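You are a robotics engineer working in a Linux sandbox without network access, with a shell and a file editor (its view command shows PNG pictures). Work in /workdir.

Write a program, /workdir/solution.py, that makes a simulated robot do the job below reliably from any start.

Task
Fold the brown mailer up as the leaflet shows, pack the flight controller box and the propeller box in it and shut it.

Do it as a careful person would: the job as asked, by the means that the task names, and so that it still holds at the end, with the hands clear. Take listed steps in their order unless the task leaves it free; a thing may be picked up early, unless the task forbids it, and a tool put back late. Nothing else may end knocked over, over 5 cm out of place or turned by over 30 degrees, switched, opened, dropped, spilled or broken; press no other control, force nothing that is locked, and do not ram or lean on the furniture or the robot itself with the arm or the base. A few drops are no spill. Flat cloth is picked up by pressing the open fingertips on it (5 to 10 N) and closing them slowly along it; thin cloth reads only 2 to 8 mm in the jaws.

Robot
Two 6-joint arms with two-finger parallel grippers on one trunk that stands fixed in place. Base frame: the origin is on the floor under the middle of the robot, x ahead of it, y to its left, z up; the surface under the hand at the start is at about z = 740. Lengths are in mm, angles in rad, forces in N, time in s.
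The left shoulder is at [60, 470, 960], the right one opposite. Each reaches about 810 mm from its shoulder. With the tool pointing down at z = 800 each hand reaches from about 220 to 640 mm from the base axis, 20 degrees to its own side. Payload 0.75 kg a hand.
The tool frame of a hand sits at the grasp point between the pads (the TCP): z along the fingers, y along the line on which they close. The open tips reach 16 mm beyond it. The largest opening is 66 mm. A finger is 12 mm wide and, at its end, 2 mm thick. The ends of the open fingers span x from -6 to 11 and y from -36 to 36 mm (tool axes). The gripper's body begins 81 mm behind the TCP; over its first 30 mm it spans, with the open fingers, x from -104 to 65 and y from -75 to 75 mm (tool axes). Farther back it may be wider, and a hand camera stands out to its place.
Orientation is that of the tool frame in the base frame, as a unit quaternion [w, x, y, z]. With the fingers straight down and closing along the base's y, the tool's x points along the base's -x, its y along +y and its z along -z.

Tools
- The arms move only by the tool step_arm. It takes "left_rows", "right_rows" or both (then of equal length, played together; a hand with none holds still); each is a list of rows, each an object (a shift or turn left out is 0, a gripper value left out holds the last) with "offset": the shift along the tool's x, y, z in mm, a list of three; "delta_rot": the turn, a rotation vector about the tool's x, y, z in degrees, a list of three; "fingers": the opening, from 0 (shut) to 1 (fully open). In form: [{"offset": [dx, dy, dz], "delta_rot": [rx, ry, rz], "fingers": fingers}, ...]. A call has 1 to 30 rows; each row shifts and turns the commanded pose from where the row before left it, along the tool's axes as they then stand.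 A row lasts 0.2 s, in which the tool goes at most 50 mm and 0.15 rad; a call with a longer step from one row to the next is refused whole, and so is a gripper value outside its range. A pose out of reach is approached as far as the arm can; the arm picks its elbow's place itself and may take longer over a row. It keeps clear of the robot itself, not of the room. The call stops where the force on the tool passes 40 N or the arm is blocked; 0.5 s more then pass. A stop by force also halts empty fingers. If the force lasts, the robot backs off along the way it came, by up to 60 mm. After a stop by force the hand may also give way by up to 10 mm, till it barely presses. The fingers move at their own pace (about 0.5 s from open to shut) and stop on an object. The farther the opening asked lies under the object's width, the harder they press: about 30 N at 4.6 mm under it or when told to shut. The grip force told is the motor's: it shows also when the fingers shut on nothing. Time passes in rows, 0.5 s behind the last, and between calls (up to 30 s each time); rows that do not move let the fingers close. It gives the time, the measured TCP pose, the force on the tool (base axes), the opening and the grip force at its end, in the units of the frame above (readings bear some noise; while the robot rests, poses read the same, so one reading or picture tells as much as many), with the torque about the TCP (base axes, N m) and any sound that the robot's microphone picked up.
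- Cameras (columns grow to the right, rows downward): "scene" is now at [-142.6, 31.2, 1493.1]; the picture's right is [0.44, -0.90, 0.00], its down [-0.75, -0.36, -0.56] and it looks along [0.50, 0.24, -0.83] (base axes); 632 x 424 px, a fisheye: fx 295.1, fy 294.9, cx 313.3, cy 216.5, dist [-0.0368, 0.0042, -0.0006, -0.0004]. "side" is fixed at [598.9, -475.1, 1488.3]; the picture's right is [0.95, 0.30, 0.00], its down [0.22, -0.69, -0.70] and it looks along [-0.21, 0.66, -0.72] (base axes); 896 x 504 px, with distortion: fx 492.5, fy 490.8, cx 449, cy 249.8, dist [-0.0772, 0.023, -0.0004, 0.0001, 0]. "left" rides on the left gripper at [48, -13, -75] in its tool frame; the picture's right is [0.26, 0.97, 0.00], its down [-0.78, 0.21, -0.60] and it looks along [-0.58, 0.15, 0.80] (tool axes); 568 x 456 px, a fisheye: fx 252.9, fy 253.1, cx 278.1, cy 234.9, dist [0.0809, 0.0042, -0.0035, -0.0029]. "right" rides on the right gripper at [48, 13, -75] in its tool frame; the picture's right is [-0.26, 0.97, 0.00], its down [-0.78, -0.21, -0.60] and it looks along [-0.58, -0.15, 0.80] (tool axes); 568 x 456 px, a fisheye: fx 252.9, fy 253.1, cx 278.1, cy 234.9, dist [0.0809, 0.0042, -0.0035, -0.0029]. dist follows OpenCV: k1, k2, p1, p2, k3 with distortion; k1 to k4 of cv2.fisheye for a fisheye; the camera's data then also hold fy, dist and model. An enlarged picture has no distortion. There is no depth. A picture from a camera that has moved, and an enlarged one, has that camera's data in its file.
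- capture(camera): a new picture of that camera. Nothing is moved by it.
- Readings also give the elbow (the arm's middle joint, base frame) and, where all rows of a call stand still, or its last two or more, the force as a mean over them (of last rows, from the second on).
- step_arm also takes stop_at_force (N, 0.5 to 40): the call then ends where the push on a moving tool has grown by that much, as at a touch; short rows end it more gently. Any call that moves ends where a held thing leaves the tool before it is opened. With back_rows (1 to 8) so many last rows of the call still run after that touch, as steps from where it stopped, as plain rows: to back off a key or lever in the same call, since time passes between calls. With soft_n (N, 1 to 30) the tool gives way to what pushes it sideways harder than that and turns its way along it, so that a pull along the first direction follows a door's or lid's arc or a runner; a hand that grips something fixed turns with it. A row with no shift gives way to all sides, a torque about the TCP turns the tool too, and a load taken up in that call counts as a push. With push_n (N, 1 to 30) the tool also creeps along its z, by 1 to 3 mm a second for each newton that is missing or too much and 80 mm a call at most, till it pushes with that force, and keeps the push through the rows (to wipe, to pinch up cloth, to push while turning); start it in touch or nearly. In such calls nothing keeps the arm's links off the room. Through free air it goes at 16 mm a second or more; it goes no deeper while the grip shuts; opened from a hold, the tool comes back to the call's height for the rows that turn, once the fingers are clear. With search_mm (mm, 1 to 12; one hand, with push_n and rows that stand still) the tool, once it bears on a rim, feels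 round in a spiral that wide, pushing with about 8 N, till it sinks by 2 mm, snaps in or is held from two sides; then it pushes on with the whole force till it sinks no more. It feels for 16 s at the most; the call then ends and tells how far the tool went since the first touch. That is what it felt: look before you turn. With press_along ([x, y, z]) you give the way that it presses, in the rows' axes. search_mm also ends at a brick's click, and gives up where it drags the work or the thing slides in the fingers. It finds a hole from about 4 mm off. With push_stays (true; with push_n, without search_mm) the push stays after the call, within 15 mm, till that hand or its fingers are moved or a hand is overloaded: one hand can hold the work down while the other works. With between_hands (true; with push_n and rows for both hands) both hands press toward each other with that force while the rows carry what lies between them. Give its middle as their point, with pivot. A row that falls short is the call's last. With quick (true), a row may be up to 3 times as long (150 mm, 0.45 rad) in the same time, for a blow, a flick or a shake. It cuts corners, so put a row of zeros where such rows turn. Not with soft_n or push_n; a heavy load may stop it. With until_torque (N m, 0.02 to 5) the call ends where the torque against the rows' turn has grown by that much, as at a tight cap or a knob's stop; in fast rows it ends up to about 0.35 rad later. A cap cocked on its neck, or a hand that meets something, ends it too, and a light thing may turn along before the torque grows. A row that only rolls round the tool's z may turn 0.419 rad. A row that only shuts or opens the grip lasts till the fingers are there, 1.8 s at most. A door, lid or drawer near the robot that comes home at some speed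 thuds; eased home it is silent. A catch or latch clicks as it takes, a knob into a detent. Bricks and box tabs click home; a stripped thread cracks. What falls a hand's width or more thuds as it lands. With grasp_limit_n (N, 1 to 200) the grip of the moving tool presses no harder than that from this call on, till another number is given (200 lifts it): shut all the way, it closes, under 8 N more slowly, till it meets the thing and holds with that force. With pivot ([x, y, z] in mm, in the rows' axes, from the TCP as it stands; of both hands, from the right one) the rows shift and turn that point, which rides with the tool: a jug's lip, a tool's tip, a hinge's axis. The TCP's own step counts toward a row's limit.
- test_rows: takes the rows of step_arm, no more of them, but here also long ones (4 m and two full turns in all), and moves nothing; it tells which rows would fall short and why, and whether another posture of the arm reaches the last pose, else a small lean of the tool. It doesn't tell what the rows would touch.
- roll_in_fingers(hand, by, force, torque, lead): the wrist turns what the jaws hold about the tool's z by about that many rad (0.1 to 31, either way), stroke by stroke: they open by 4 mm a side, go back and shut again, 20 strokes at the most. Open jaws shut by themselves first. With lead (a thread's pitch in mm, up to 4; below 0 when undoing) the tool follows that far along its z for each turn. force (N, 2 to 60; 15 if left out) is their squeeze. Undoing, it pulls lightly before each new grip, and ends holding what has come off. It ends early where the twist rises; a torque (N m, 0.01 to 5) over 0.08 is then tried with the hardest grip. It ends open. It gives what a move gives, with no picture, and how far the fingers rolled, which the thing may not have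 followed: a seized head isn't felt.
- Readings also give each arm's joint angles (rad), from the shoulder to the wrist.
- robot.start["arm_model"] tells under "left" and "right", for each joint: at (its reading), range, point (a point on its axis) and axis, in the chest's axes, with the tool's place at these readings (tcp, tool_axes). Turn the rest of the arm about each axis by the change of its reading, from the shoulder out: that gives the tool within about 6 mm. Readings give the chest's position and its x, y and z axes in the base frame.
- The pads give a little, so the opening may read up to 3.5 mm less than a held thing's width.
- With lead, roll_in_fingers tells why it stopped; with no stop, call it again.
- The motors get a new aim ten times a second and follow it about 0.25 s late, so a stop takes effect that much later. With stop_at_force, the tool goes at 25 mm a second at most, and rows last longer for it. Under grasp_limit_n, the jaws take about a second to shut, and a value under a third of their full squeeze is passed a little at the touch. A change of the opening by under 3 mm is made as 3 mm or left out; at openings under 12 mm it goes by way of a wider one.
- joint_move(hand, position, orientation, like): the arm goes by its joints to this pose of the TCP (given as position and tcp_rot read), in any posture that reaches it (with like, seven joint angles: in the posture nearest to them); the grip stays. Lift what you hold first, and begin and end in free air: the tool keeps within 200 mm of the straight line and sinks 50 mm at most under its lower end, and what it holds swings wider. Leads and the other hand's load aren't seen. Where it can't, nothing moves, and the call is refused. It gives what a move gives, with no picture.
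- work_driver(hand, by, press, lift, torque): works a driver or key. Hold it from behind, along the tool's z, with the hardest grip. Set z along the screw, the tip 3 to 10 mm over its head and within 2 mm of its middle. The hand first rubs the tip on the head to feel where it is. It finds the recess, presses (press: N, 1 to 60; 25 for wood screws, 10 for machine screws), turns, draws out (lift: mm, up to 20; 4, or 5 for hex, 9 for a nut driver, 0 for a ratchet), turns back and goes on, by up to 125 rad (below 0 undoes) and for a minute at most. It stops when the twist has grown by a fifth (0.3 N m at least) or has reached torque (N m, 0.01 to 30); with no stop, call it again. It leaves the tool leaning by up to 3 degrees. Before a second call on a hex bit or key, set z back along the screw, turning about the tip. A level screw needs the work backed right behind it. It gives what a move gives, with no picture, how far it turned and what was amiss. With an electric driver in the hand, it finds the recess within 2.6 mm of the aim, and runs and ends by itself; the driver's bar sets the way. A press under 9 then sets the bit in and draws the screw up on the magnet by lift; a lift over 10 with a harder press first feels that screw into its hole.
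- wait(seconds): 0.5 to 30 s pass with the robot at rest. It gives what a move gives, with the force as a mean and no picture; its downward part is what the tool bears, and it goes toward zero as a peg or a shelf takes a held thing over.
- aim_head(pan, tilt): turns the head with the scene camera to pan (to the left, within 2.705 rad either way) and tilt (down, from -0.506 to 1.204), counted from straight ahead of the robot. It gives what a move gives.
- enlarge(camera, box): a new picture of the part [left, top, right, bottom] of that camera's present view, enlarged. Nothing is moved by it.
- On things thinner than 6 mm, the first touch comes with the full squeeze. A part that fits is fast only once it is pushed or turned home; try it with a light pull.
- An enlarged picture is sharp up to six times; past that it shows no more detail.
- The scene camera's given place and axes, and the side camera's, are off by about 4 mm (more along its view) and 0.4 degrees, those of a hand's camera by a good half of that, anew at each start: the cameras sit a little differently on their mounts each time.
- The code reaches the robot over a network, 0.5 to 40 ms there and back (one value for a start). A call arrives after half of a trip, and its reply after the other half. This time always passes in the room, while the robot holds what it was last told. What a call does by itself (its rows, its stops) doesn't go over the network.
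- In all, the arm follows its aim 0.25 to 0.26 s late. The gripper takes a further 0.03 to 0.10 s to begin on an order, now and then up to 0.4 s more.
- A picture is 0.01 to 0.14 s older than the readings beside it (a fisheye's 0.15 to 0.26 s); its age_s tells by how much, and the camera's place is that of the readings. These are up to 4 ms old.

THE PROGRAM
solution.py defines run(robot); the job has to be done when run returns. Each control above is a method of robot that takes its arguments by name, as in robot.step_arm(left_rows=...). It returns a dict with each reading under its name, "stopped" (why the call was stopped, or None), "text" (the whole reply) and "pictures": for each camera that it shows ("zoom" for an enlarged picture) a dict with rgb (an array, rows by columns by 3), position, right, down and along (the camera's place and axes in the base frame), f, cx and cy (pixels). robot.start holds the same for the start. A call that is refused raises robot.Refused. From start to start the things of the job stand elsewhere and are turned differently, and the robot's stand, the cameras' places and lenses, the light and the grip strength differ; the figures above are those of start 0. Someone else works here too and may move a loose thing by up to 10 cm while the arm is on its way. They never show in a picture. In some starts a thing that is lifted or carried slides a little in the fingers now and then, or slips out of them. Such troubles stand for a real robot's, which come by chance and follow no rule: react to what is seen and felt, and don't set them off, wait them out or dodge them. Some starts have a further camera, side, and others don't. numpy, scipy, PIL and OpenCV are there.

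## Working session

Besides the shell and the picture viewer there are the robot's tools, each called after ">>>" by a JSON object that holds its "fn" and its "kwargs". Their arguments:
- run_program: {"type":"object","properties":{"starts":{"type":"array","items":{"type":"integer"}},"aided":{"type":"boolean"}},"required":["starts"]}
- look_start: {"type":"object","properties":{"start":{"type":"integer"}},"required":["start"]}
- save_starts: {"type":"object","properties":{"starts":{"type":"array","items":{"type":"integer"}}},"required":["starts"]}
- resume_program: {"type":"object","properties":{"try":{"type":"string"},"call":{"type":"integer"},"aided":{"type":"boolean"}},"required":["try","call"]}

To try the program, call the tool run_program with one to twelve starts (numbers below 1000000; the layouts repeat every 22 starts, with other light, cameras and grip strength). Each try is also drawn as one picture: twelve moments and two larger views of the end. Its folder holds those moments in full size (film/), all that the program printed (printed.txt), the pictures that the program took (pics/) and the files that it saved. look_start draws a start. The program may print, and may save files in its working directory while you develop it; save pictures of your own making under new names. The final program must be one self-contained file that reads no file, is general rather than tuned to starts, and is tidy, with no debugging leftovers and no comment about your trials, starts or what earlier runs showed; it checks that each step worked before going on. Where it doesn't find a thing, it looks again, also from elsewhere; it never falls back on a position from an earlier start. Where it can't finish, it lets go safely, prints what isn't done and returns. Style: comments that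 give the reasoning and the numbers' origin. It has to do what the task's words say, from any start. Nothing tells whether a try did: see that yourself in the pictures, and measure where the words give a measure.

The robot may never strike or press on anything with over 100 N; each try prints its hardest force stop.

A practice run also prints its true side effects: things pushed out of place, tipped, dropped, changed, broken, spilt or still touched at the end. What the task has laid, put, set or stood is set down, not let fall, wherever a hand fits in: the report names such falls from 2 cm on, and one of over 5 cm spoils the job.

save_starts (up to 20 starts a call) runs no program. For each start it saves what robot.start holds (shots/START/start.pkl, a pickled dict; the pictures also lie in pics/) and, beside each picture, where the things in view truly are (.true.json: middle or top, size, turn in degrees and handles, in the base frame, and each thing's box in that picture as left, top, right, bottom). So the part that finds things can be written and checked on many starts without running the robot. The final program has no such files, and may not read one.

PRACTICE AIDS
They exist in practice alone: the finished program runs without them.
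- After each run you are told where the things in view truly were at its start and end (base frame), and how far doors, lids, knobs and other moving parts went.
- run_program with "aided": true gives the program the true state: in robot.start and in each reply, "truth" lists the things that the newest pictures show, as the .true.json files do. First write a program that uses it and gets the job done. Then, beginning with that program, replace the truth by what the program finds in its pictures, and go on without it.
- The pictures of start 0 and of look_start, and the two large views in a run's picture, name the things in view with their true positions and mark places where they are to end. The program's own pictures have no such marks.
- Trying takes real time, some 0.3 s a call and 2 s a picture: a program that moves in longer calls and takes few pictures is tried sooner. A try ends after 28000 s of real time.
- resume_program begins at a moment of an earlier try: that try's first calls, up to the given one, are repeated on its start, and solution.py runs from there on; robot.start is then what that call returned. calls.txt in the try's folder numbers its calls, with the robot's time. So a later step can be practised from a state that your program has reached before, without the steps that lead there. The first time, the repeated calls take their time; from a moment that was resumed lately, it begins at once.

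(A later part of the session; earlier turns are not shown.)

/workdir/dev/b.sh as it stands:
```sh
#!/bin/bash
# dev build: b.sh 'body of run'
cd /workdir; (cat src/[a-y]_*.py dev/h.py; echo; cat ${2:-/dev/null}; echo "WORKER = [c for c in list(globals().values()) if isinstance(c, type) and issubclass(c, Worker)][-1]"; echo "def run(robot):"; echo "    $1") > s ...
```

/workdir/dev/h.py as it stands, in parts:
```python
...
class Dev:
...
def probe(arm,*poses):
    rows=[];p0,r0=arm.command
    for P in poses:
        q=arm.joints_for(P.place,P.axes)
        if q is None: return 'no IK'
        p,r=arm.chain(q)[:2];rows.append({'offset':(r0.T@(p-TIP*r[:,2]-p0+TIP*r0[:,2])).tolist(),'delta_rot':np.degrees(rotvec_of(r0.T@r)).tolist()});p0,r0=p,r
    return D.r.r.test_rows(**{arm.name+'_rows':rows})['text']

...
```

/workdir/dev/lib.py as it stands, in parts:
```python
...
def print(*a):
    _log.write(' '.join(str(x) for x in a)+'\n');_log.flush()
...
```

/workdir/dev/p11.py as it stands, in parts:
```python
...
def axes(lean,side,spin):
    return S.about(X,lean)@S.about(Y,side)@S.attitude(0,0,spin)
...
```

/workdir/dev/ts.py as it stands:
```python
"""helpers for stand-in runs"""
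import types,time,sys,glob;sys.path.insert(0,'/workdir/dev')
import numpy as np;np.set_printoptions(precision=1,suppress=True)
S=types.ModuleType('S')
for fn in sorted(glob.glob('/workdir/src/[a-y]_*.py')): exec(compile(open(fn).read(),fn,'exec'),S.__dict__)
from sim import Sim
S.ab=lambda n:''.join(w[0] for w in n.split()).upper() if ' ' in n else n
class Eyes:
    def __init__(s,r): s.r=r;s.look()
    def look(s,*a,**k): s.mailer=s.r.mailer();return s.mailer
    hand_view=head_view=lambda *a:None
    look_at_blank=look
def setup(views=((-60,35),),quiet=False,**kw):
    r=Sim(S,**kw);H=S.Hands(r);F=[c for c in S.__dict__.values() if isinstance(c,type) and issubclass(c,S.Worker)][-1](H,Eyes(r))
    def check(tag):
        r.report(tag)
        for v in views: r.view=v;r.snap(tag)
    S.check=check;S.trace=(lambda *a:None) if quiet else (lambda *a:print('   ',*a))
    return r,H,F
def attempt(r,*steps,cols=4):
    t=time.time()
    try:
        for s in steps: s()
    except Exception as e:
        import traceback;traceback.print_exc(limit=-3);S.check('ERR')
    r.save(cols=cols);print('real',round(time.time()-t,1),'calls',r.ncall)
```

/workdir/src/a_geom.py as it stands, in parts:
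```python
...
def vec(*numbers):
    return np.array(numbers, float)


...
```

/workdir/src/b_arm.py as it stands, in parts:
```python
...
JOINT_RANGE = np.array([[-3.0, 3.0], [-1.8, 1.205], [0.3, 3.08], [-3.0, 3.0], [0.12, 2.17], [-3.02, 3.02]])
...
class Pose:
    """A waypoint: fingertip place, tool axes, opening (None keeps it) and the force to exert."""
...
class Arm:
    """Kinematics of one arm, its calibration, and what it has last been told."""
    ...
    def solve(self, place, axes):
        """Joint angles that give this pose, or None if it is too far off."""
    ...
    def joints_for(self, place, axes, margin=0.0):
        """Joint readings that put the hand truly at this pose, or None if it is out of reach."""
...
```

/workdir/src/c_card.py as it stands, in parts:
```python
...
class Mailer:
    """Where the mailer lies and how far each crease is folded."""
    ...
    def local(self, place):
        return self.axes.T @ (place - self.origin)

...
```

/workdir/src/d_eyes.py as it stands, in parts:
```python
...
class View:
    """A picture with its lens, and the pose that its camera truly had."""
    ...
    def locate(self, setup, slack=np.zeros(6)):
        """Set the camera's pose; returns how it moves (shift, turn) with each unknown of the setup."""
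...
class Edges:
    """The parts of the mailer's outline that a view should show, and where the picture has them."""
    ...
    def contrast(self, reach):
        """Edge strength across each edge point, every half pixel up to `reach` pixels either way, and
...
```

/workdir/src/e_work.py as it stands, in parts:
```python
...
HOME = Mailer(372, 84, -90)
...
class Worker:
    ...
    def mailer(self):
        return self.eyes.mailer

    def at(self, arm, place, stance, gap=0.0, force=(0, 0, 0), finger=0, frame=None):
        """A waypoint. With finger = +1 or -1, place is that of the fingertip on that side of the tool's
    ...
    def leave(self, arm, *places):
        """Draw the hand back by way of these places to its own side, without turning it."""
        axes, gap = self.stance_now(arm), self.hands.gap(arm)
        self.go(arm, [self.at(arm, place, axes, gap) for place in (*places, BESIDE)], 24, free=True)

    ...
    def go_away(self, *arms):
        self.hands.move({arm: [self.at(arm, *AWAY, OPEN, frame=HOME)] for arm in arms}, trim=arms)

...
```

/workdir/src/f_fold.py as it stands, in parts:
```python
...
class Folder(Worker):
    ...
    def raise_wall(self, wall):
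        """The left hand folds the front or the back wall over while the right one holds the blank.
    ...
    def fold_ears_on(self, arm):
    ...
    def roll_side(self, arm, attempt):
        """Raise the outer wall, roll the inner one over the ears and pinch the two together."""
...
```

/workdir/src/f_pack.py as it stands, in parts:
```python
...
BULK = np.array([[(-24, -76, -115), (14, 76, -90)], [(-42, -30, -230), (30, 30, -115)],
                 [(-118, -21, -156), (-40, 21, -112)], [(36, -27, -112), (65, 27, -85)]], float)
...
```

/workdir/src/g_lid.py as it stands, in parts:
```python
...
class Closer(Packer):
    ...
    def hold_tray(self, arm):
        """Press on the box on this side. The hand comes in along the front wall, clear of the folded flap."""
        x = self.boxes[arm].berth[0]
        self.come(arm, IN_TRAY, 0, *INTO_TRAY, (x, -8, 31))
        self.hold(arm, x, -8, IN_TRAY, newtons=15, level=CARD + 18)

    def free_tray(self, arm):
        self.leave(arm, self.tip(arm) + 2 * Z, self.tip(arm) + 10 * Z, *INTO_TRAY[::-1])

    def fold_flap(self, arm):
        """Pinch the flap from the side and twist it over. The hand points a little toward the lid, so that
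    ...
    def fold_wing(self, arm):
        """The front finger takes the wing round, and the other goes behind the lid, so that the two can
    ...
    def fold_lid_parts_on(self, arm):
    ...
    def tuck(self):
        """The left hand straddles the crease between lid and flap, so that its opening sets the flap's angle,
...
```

```bash
cd /workdir; ls runs/048_start7/pics | tail -40 | tr '\n' ' '; cat dev/vt.py | head -30; cat > dev/v3.py <<'E'
from ts import S,np,glob
import pickle,cv2,sys
S.trace=lambda *a:None
def load(f):
    o=pickle.load(open(f,'rb'));v=S.View(o['pic']);v.locate(o['setup']);return o,v
def draw(v,m,names=None):
    im=np.ascontiguousarray(v.picture['rgb'][...,::-1]).copy();e=S.Edges(m,v)
    for p,c in zip(e.pixels,e.on_card): cv2.circle(im,tuple(np.round(p).astype(int)),2,(0,0,255) if c else (255,0,0),-1)
    return im
if __name__=='__main__':
    ims=[]
    for s,tag in((7,'snag'),(20,'end'),(5,'end'),(7,'opened')):
        for f in sorted(glob.glob(f'/workdir/runs/048_start{s}/obs*.pkl'))[::-1]:
            o,v=load(f)
            if o['tag']==tag or tag=='snag' and o['tag']=='ERR': break
        m=S.Mailer(*o['est']);print(s,o['tag'],v.light.shape)
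        for a in range(30,101,8):
            e=S.Edges(S.Mailer(*m.origin[:2],m.heading,m.angles|{'lid':a,'flap':88}),v);_,st,dark=e.contrast(2)
            sc=(np.minimum(st.max(axis=1),30)-12)*~dark.any(axis=1);print(a,int(sc.sum()),len(sc),int(sc[e.on_card].sum()),end=' | ')
        print()
        ims.append(cv2.resize(draw(v,S.Mailer(*m.origin[:2],m.heading,m.angles|{'lid':90,'flap':88})),(640,640)))
    cv2.imwrite('/workdir/view/a.png',np.vstack([np.hstack(ims[:2]),np.hstack(ims[2:])]))
E
cd dev; python3 v3.py
```

```text
420_zoom.json 420_zoom.png 422_zoom.json 422_zoom.png 425_zoom.json 425_zoom.png 428_zoom.json 428_zoom.png 432_zoom.json 432_zoom.png 435_zoom.json 435_zoom.png 437_zoom.json 437_zoom.png 443_zoom.json 443_zoom.png 449_zoom.json 449_zoom.png 462_zoom.json 462_zoom.png 470_zoom.json 470_zoom.png 478_zoom.json 478_zoom.png 487_zoom.json 487_zoom.png 495_zoom.json 495_zoom.png 503_zoom.json 503_zoom.png 512_zoom.json 512_zoom.png 521_zoom.json 521_zoom.png 530_zoom.json 530_zoom.png 539_zoom.json 539_zoom.png 540_zoom.json 540_zoom.png """offline test of Eyes.match on an obs file: vt.py file 'dict(expected)'"""
from ts import *
import pickle,cv2
S.trace=print
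def load(fn):
    o=pickle.load(open(fn,'rb'));v=S.View(o['pic']);v.locate(o['setup']);E=S.Eyes.__new__(S.Eyes);E.setup=o['setup']
    if 'shades' in o: E.shades=o['shades']
    else: w,k=(im[95:190,60:250] for im in S.warmth_map(v));E.shades=np.percentile(w[k],[10,80])
    return o,v,E
def draw(v,M,k=1.):
    im=np.ascontiguousarray(v.picture['rgb'][...,::-1]).copy();im=cv2.resize(im,None,fx=k,fy=k);e=S.Edges(M,v);off,f=e.search(2)
    for p,ok,c in zip(e.pixels,f,e.on_card): cv2.circle(im,tuple(int(x*16) for x in (p+.5)*k-.5),20,((0,200,0) if not c else (255,100,0)) if ok else (0,0,255),-1,cv2.LINE_AA,4)
    return im
if __name__=='__main__':
    o,v,E=load(sys.argv[1]);ex=eval(sys.argv[2]);t=time.time()
    g=S.Mailer(*(o['est'][:3] if 'est' in o else (372,97,-90)),(o['est'][3] if 'est' in o else {})|ex)
    M,sh=E.match(g,v,ex);print(o['tag'],round(time.time()-t,1),'s share',round(sh,2),M.origin,round(M.heading,1),{c:round(a) for c,a in M.angles.items() if a});print('truth',o['M'] and (o['M']['centre'],o['M']['yaw']),{c:round(a) for c,a in o['ang'].items() if abs(a)>1})
    cv2.imwrite('/workdir/view/b.png',draw(v,M))
7 ERR (632, 632)
30 1157 438 430 | 38 2097 421 755 | 46 3035 475 155 | 54 3865 413 756 | 62 3561 389 126 | 70 3842 385 174 | 78 3826 366 268 | 86 3946 309 273 | 94 4538 371 791 | 
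20 end (632, 632)
30 342 478 101 | 38 3053 485 184 | 46 2343 520 -98 | 54 3130 467 429 | 62 2961 464 -39 | 70 3187 461 70 | 78 3105 440 100 | 86 3055 372 50 | 94 3436 405 441 | 
5 end (632, 632)
30 167 434 33 | 38 2790 470 37 | 46 2042 491 -192 | 54 2854 440 309 | 62 2551 435 -266 | 70 2774 430 -122 | 78 2741 402 -34 | 86 2674 369 -15 | 94 3134 387 411 | 
7 opened (632, 632)
30 -796 419 -38 | 38 -868 399 -133 | 46 -837 460 -24 | 54 -933 430 -71 | 62 -482 402 254 | 70 -704 426 -181 | 78 -708 405 0 | 86 -617 336 90 | 94 -630 306 74 | 
```

View /workdir/view/a.png

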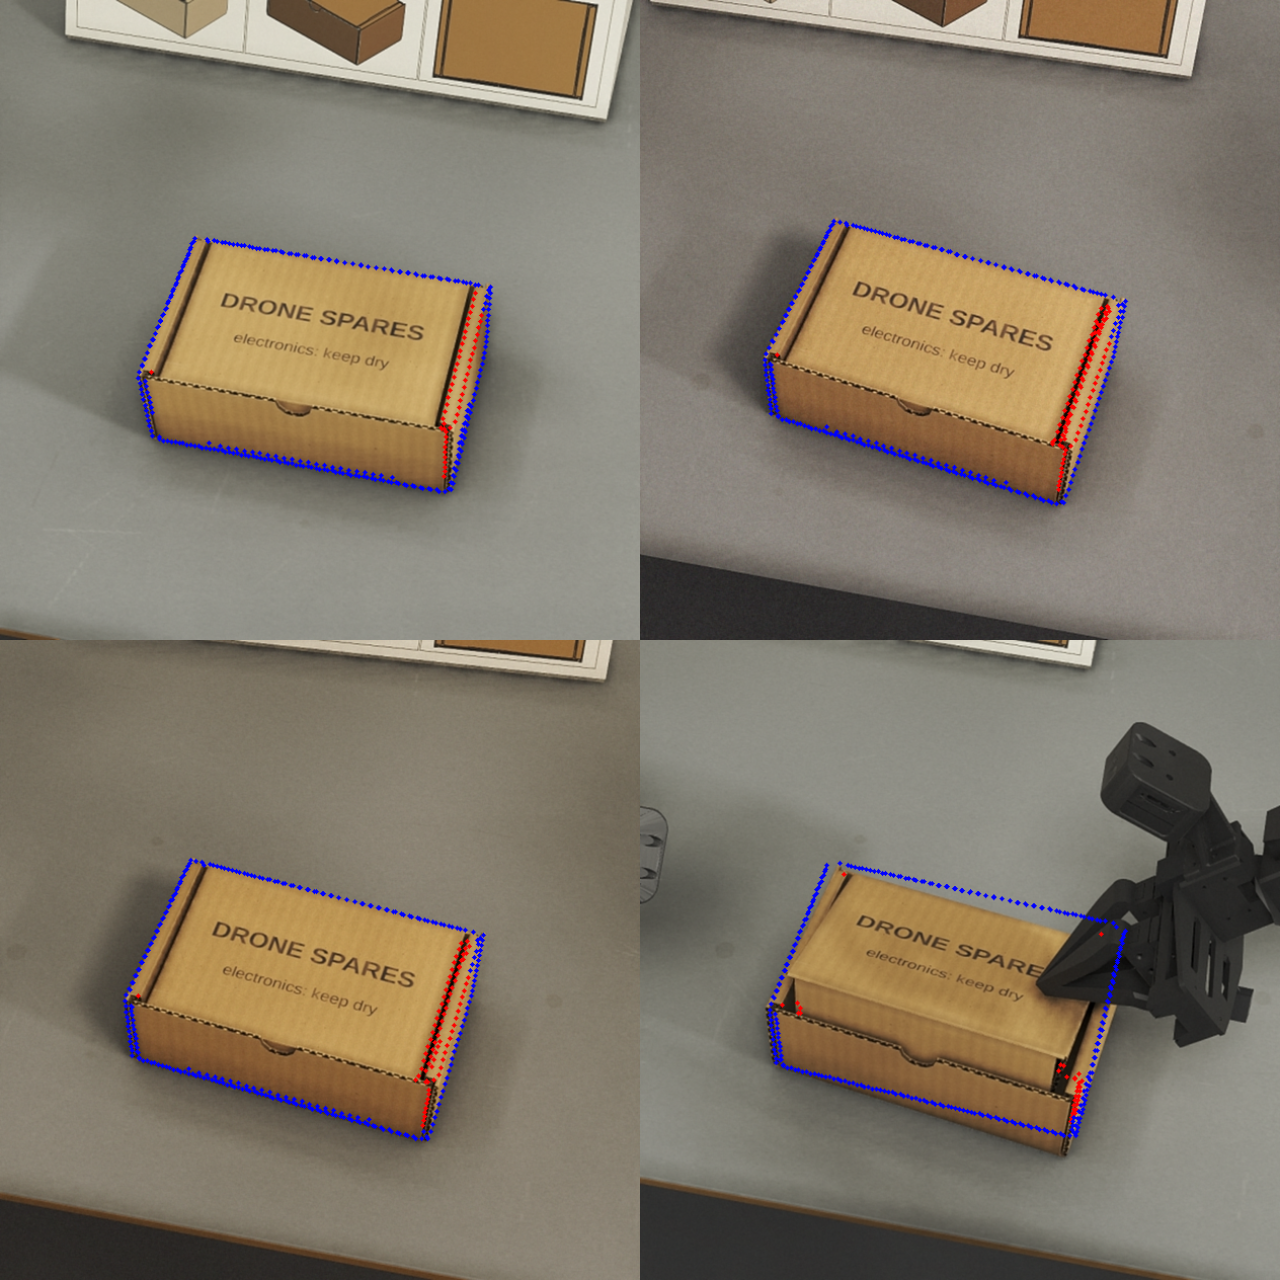

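```bash
cd /workdir/dev; cat > feas.py <<'E'
"""reach margins of every step as the mailer's pose varies"""
from ts import S,np,types
import sys,pickle,traceback
S.trace=S.check=S.keep=lambda *a,**k:None;S.D=types.SimpleNamespace(stage=lambda n:0)
st=pickle.load(open('/workdir/shots/0/start.pkl','rb'))
class H(S.Hands):
    def __init__(s):
        s.reading=st;s.clicks=0;s.left,s.right=S.Arm('left',st),S.Arm('right',st);s.rec=[];s.now={};s.g={}
    def where(s,a): return s.now[a]
    def gap(s,a): return s.g.get(a,66)
    def grip(s,a): return 10
    def wait(s,t): pass
    def move(s,paths,*a,**k):
        fr=[f for f in traceback.extract_stack()[:-1] if '/src/' in f.filename]
        tag=' '.join(f'{f.name}:{f.lineno}' for f in fr if f.name not in('go','<lambda>','persist'))
        for arm,path in paths.items():
            for p in path:
                if 'go_away' not in tag: s.rec.append((arm,p.place,p.axes,tag))
                s.now[arm]=(p.place,p.axes);q=arm.solve(p.place,p.axes)
                if q is not None: arm.q=q
                if p.gap is not None: s.g[arm]=p.gap
        s.clicks+=2
def record(step,ang,pose=(372,84,-90)):
    h=H();E=types.SimpleNamespace(mailer=S.Mailer(*pose,ang),hand_view=lambda a:None)
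    def look(ex=None,view=None): E.mailer.angles|=ex or {}
    E.look=look;F=[c for c in S.__dict__.values() if isinstance(c,type) and issubclass(c,S.Worker)][-1](h,E);F.go_away(*F.arms)
    step(F);m=S.Mailer(*pose)
    return [(a,m.local(p),m.axes.T@r,t) for a,p,r,t in h.rec]
def margins(rec,pose):
    m=S.Mailer(*pose);best={'joint':(9,''),'body':(999,''),'reach':(999,'')}
    for a,p,r,t in rec:
        p,r=m.origin+m.axes@p,m.axes@r;w=p-S.HAND*r[:,2];q=a.solve(p,r)
        reach=np.linalg.norm(S.UPPER_ARM)+300-np.linalg.norm(w-a.shoulder)
        if q is None: j=(-1,a.name[0]+' far')
        else:
            d=np.minimum(q-S.JOINT_RANGE[:,0],S.JOINT_RANGE[:,1]-q);j=(d.min(),f'{a.name[0]}{d.argmin()}')
        low=p[0]+np.minimum(S.BULK[:,0]*r[0],S.BULK[:,1]*r[0]).sum(axis=1).min()
        b=min(w[0]-212+max(0,w[2]-950),low-190+max(0,p[2]-800))
        for k,v in(('joint',(j[0],j[1]+' '+t)),('body',(b,a.name[0]+' '+t))):
            if v[0]<best[k][0]: best[k]=v
    return best
walls={'back':85,'front':88,'lid':-25,'left wing':18}
ears=walls|{f'{s} {e} ear':92 for s in('left','right') for e in('front','back')}
def tray(lid,**k): return ears|{f'{s} {p}':a for s in('left','right') for p,a in(('outer',90),('top',80),('inner',100))}|{'back':90,'lid':lid}|k
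STEPS={'back':(lambda F:F.raise_wall('back'),{}),'front':(lambda F:F.raise_wall('front'),{'back':85,'lid':-25}),
 'earsL':(lambda F:F.fold_ears_on(F.left),walls),'earsR':(lambda F:F.fold_ears_on(F.right),walls|{'front':74,'back':70}),
 'rollL':(lambda F:F.roll_side(F.left,0),ears),'rollR':(lambda F:F.roll_side(F.right,0),ears)}
for lid in(-32,-15):
    STEPS[f'lidR{lid}']=(lambda F:(F.hold_tray(F.left),F.fold_flap(F.right),F.fold_wing(F.right),F.leave(F.right),F.free_tray(F.left)),tray(lid))
    STEPS[f'lidL{lid}']=(lambda F:F.fold_lid_parts_on(F.left),tray(lid,flap=70))
    STEPS[f'tuck{lid}']=(lambda F:F.tuck(),tray(lid,flap=70))
if __name__=='__main__':
  for name in sys.argv[1:] or STEPS:
    rec=record(*STEPS[name]);rec=[r for i,r in enumerate(rec) if i==0 or np.abs(r[1]-rec[i-1][1]).max()+100*np.abs(r[2]-rec[i-1][2]).max()>.5]
    print('==',name,len(rec));seen={}
    for x in(355,372,385):
        print(f'x{x}',end=' ')
        for y in(70,84,100):
            for h in(-96,-90,-84):
                b=margins(rec,(x,y,h));print(f'{b["joint"][0]*100:3.0f}/{b["body"][0]:3.0f}',end=' ')
                if b['joint'][0]<.04: seen[b['joint'][1]]=seen.get(b['joint'][1],0)+1
                if b['body'][0]<0: seen['B'+b['body'][1]]=seen.get('B'+b['body'][1],0)+1
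            print('|',end='')
        print()
    for k,v in seen.items(): print('    ',v,k)
E
time python3 feas.py
```

```text
== back 82
x355  18/-38  24/-34  21/-31 | 20/-38  20/-34  17/-31 | 18/-38  15/-34  12/-31 |
x372  13/-21  20/-17  17/-14 | 14/-21  16/-17  13/-14 | 14/-21  11/-17   7/-14 |
x385   8/ -8  18/ -4  14/ -1 | 10/ -8  13/ -4   9/ -1 | 11/ -8   8/ -4   3/ -1 |
     27 Br raise_wall:84 step_back:58
     1 r1 raise_wall:83 lift_handle:63 hold:208
== front 93
x355  19/ -2  20/-14   8/-40 | 14/ -2  15/-14  12/-40 |  5/ -2   7/-14   8/-40 |
x372  16/ 15  17/  3  15/-23 |  9/ 15  10/  3  11/-23 | -0/ 15   1/  3   2/-23 |
x385  13/ 28  14/ 16  14/-10 |  6/ 28   7/ 16   8/-10 | -7/ 28  -4/ 16  -3/-10 |
     3 Br raise_wall:94 lift_handle:62 come:60
     3 Bl raise_wall:98 swing:54
     9 Bl raise_wall:102
     6 r1 raise_wall:108 step_back:59 hold:208
== earsL 74
x355  34/ -7  30/-29  27/-49 | 35/ -7  27/-29  24/-49 | 35/ -7  25/-29  20/-49 |
x372  30/ 10  35/-12  30/-32 | 31/ 10  33/-12  27/-32 | 31/ 10  30/-12  24/-32 |
x385  27/ 23  35/  1  33/-19 | 27/ 23  36/  1  30/-19 | 28/ 23  35/  1  28/-19 |
     18 Bl fold_ears_on:151 fold_ear:139
== earsR 92
x355  13/-55  18/-34  -5/-12 | 11/-55  15/-34 -100/-12 |  9/-55  11/-34 -100/-12 |
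x372  20/-38  10/-17 -100/  5 | 18/-38   7/-17 -100/  5 | 16/-38   2/-17 -100/  5 |
x385  22/-25   3/ -4 -100/ 18 | 19/-25  -2/ -4 -100/ 18 | 16/-25 -11/ -4 -100/ 18 |
     21 Br fold_ears_on:151 fold_ear:139
     5 r1 fold_ears_on:154 stand_walls:173
     7 r far fold_ears_on:154 stand_walls:173
     1 r far fold_ears_on:154 stand_walls:171 come:60
== rollL 81
x355  26/ 46  25/ 46  23/ 41 | 22/ 46  21/ 46  19/ 41 | 15/ 46  14/ 46  13/ 41 |
x372  23/ 63  22/ 63  21/ 58 | 18/ 63  17/ 63  15/ 58 | 11/ 63   9/ 63   7/ 58 |
x385  20/ 76  19/ 76  17/ 71 | 15/ 76  13/ 76  11/ 71 |  7/ 76   5/ 76   2/ 71 |
     1 r1 roll_side:187 hold:208
== rollR 81
x355  32/ 41  40/ 46  44/ 46 | 33/ 41  40/ 46  41/ 46 | 34/ 41  36/ 46  36/ 46 |
x372  35/ 58  42/ 63  42/ 63 | 36/ 58  38/ 63  38/ 63 | 32/ 58  33/ 63  34/ 63 |
x385  37/ 71  40/ 76  40/ 76 | 35/ 71  36/ 76  37/ 76 | 30/ 71  31/ 76  32/ 76 |
== lidR-32 69
x355  17/-23   4/-26 -22/-29 | 16/-23   1/-26 -100/-29 | 14/-23  -2/-26 -100/-29 |
x372  12/ -6  -3/ -9 -100/-12 | 11/ -6  -6/ -9 -100/-12 |  9/ -6 -10/ -9 -100/-12 |
x385   8/  7 -10/  4 -100/  1 |  7/  7 -14/  4 -100/  1 |  4/  7 -20/  4 -100/  1 |
     18 Bl hold_tray:29 come:60
     10 r1 fold_wing:71 come_aloft:18
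     4 r far fold_wing:71 come_aloft:18
     2 r far fold_flap:47
     2 r far fold_flap:46 come_aloft:18
== lidL-32 42
x355   3/-29  16/-26  26/-23 |  4/-29  16/-26  24/-23 |  5/-29  15/-26  18/-23 |
x372  -4/-12  11/ -9  22/ -6 | -3/-12  11/ -9  21/ -6 | -2/-12  11/ -9  14/ -6 |
x385 -12/  1   6/  4  18/  7 |-11/  1   7/  4  18/  7 | -9/  1   7/  4  11/  7 |
     7 l1 fold_lid_parts_on:89 fold_wing:71 come_aloft:18
     18 Br fold_lid_parts_on:84 hold_tray:29 come:60
== tuck-32 39
x355 -100/-21 -15/-22   7/-26 |-100/-21 -10/-22   9/-26 |-100/-21  -6/-22  11/-26 |
x372 -100/ -4 -100/ -5  -2/ -9 |-100/ -4 -100/ -5   0/ -9 |-100/ -4 -100/ -5   3/ -9 |
x385 -100/  9 -100/  8 -13/  4 |-100/  9 -100/  8  -9/  4 |-100/  9 -100/  8  -5/  4 |
     15 l far tuck:117 come_aloft:18
     18 Bl tuck:123
     9 l1 tuck:117 come_aloft:18
== lidR-15 69
x355  13/-23  22/-26   7/-29 | 10/-23  20/-26   4/-29 |  8/-23  18/-26  -0/-29 |
x372  17/ -6  17/ -9  -2/-12 | 14/ -6  15/ -9  -6/-12 | 12/ -6  12/ -9 -13/-12 |
x385  20/  7  12/  4 -13/  1 | 18/  7  10/  4 -100/  1 | 15/  7   7/  4 -100/  1 |
     18 Bl hold_tray:29 come:60
     6 r1 fold_wing:71 come_aloft:18
     2 r far fold_wing:71 come_aloft:18
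== lidL-15 42
x355  22/-29  27/-26  29/-23 | 19/-29  22/-26  24/-23 | 11/-29  15/-26  18/-23 |
x372  17/-12  25/ -9  27/ -6 | 16/-12  19/ -9  21/ -6 |  7/-12  11/ -9  14/ -6 |
x385  12/  1  22/  4  24/  7 | 13/  1  16/  4  19/  7 |  3/  1   8/  4  11/  7 |
     18 Br fold_lid_parts_on:84 hold_tray:29 come:60
     1 r1 fold_lid_parts_on:84 hold_tray:30 hold:208
== tuck-15 39
x355   6/-21  19/-22  29/-26 |  6/-21  17/-22  27/-26 |  4/-21  15/-22  25/-26 |
x372 -100/ -4  14/ -5  27/ -9 | -5/ -4  14/ -5  25/ -9 |  0/ -4  12/ -5  23/ -9 |
x385 -100/  9   6/  8  22/  4 |-100/  9   9/  8  23/  4 |-100/  9  10/  8  21/  4 |
     18 Bl tuck:123
     2 l4 tuck:117 come_aloft:18
     4 l far tuck:117 come_aloft:18
     1 l1 tuck:117 come_aloft:18
real	0m4.657s
user	0m4.710s
sys	0m0.097s
```

```bash
cd /workdir; cat > dev/x1.py <<'E'
def body(robot):
    d=Dev(robot,900);F=d.F;F.go_away(*F.arms);rng=np.random.default_rng(0);out=[]
    for k in range(3000):
        if len(out)>=330: break
        arm=F.arms[k%2];st=(rng.uniform(-110,40),rng.uniform(0,75),rng.uniform(-180,180));pl=vec(rng.uniform(0,200),0,rng.choice([3,20,60,100,180]))
        P=F.at(arm,pl,st,frame=HOME);P.place[0]=400;Q=Pose(P.place-vec(260,0,0),P.axes)
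        if any(arm.joints_for(P.place-vec(x,0,0),P.axes,.1) is None for x in range(0,261,20)): continue
        if np.abs(arm.joints_for(P.place,P.axes)-arm.joints_for(Q.place,Q.axes)).max()>1.2: continue
        t=probe(arm,P,Q);out.append((arm.name,st,P.place,P.axes,t))
    pickle.dump(out,open('body.pkl','wb'))
E
dev/b.sh "body(robot)" dev/x1.py
```

```text
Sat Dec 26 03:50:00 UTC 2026
```

>>> {"fn": "run_program", "kwargs": {"starts": [0], "aided": true}}

```text
start 0: the program ran to its end; ended at 11 s after 334 calls; force stops 0; side effects: none; picture: runs/049_start0/film.png
truly, at the start (base frame, mm): brown mailer middle [330.0, 68.0, 741.0], turned -88.0 degrees; flight controller box middle [538.0, -115.0, 749.0], turned 69.0 degrees; brown mailer inside top [334.0, 69.0, 743.0], turned -88.0 degrees; propeller box middle [361.0, 431.0, 749.0], turned -167.0 degrees; brown mailer right front ear middle [248.0, -50.0, 741.0], turned to -0.0 degrees (shut 90.0, open 0.0); brown mailer left inner wall middle [321.0, 262.0, 741.0], turned to 0.0 degrees (shut 90.0, open 0.0); brown mailer right outer wall middle [335.0, -56.0, 741.0], turned to -0.0 degrees (shut 90.0, open 0.0); brown mailer left wall top middle [323.0, 228.0, 741.0], turned to 0.0 degrees (shut 90.0, open 0.0); brown mailer right wall top middle [336.0, -91.0, 741.0], turned to 0.0 degrees (shut 90.0, open 0.0); brown mailer left outer wall middle [324.0, 193.0, 741.0], turned to -0.0 degrees (shut 90.0, open 0.0); brown mailer left back ear middle [411.0, 187.0, 741.0], turned to 0.0 degrees (shut 90.0, open 0.0); brown mailer right inner wall middle [338.0, -126.0, 741.0], turned to 0.0 degrees (shut 90.0, open 0.0); brown mailer front wall middle [242.0, 65.0,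 741.0], turned to -0.0 degrees (shut 90.0, open 0.0); brown mailer right back ear middle [421.0, -43.0, 741.0], turned to 0.0 degrees (shut 90.0, open 0.0); brown mailer left front ear middle [238.0, 179.0, 741.0], turned to -0.0 degrees (shut 90.0, open 0.0); brown mailer left lid wing middle [500.0, 181.0, 741.0], turned to 0.0 degrees (shut 90.0, open 0.0)
truly, at the end (base frame, mm): brown mailer middle [330.0, 68.0, 741.0], turned -88.0 degrees; flight controller box middle [538.0, -115.0, 749.0], turned 69.0 degrees; brown mailer inside top [334.0, 69.0, 743.0], turned -88.0 degrees; propeller box middle [361.0, 431.0, 749.0], turned -167.0 degrees; small red pack middle [298.0, -295.0, 749.0], turned -87.0 degrees; small white pack middle [298.0, -347.0, 749.0], turned -94.0 degrees; small blue pack middle [378.0, -295.0, 749.0], turned -92.0 degrees; small red pack middle [378.0, -347.0, 749.0], turned -93.0 degrees; small blue pack middle [298.0, -243.0, 749.0], turned -88.0 degrees; small white pack middle [378.0, -243.0, 749.0], turned -86.0 degrees; pack caddy middle [501.0, -295.0, 745.0], turned -90.0 degrees; brown mailer right inner wall middle [338.0, -126.0, 741.0], turned to 0.0 degrees (shut 90.0, open 0.0); brown mailer left inner wall middle [321.0, 262.0, 741.0], turned to 0.0 degrees (shut 90.0, open 0.0); brown mailer right wall top middle [336.0, -91.0, 741.0], turned to 0.0 degrees (shut 90.0, open 0.0); brown mailer left wall top middle [323.0, 228.0, 741.0], turned to 0.0 degrees (shut 90.0, open 0.0); brown mailer right outer wall middle [335.0, -56.0, 741.0], turned to -0.0 degrees (shut 90.0, open 0.0)
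truly, parts that move: brown mailer right front ear turns from 90 (shut) to 0 (open) degrees: -0 at the start, -0 to -0 on the way, -0 at the end; brown mailer left inner wall turns from 90 (shut) to 0 (open) degrees: 0 at the start, 0 to 0 on the way, 0 at the end; brown mailer right outer wall turns from 90 (shut) to 0 (open) degrees: -0 at the start, -0 to -0 on the way, -0 at the end; brown mailer left wall top turns from 90 (shut) to 0 (open) degrees: 0 at the start, 0 to 0 on the way, 0 at the end; brown mailer right wall top turns from 90 (shut) to 0 (open) degrees: 0 at the start, 0 to 0 on the way, 0 at the end; brown mailer left outer wall turns from 90 (shut) to 0 (open) degrees: -0 at the start, -0 to -0 on the way, -0 at the end; brown mailer left back ear turns from 90 (shut) to 0 (open) degrees: 0 at the start, 0 to 0 on the way, 0 at the end; brown mailer right inner wall turns from 90 (shut) to 0 (open) degrees: 0 at the start, 0 to 0 on the way, 0 at the end
```

```bash
cd /workdir; python3 - <<'E'
import pickle,glob,re,collections
o=pickle.load(open(glob.glob('runs/049*/body.pkl')[0],'rb'));print(len(o))
c=collections.Counter(re.sub(r'[\d.]+','N',x[4])[:260] for x in o)
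for k,v in c.most_common(8): print(v,k)
for x in o[:4]: print(x[1],x[4][:300])
E
```

```text
330
91 right hand would fall short: row N (row N: the arm would meet the robot's body; short by N mm and N rad; no clear posture reaches the last pose from here)
90 left hand would fall short: row N (row N: the arm would meet the robot's body; short by N mm and N rad; no clear posture reaches the last pose from here)
85 every row is in reach
13 right hand would fall short: row N, N (row N: joint N at its end (N is at the shoulder); short by N mm and N rad; no clear posture reaches the last pose from here)
11 left hand would fall short: row N, N (row N: joint N at its end (N is at the shoulder); short by N mm and N rad; no clear posture reaches the last pose from here)
8 right hand would fall short: row N, N (row N: joint N at its end (N is at the shoulder); short by N mm and N rad; another posture of the arm reaches the last pose)
6 left hand would fall short: row N (row N: the arm would meet the robot's body; short by N mm and N rad; no clear posture reaches the last pose from here; it does with the tool turned by [N, N, N] rad about the base axes)
4 left hand would fall short: row N, N (row N: joint N at its end (N is at the shoulder); short by N mm and N rad; another posture of the arm reaches the last pose)
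(26.913336591658265, 45.49768318253849, 82.6187619542394) every row is in reach
(30.260863568165234, 61.18901655911491, -179.0141399387467) left hand would fall short: row 2 (row 2: the arm would meet the robot's body; short by 71.0 mm and 0.0 rad; no clear posture reaches the last pose from here)
(-65.04321641939228, 31.701541589824384, -169.80491838763334) left hand would fall short: row 1, 2 (row 1: joint 6 at its end (1 is at the shoulder); short by 35.0 mm and 0.105 rad; no clear posture reaches the last pose from here)
(-89.73552424663832, 54.111625514556124, 9.127556091261312) right hand would fall short: row 2 (row 2: the arm would meet the robot's body; short by 207.0 mm and 0.0 rad; no clear posture reaches the last pose from here)
```

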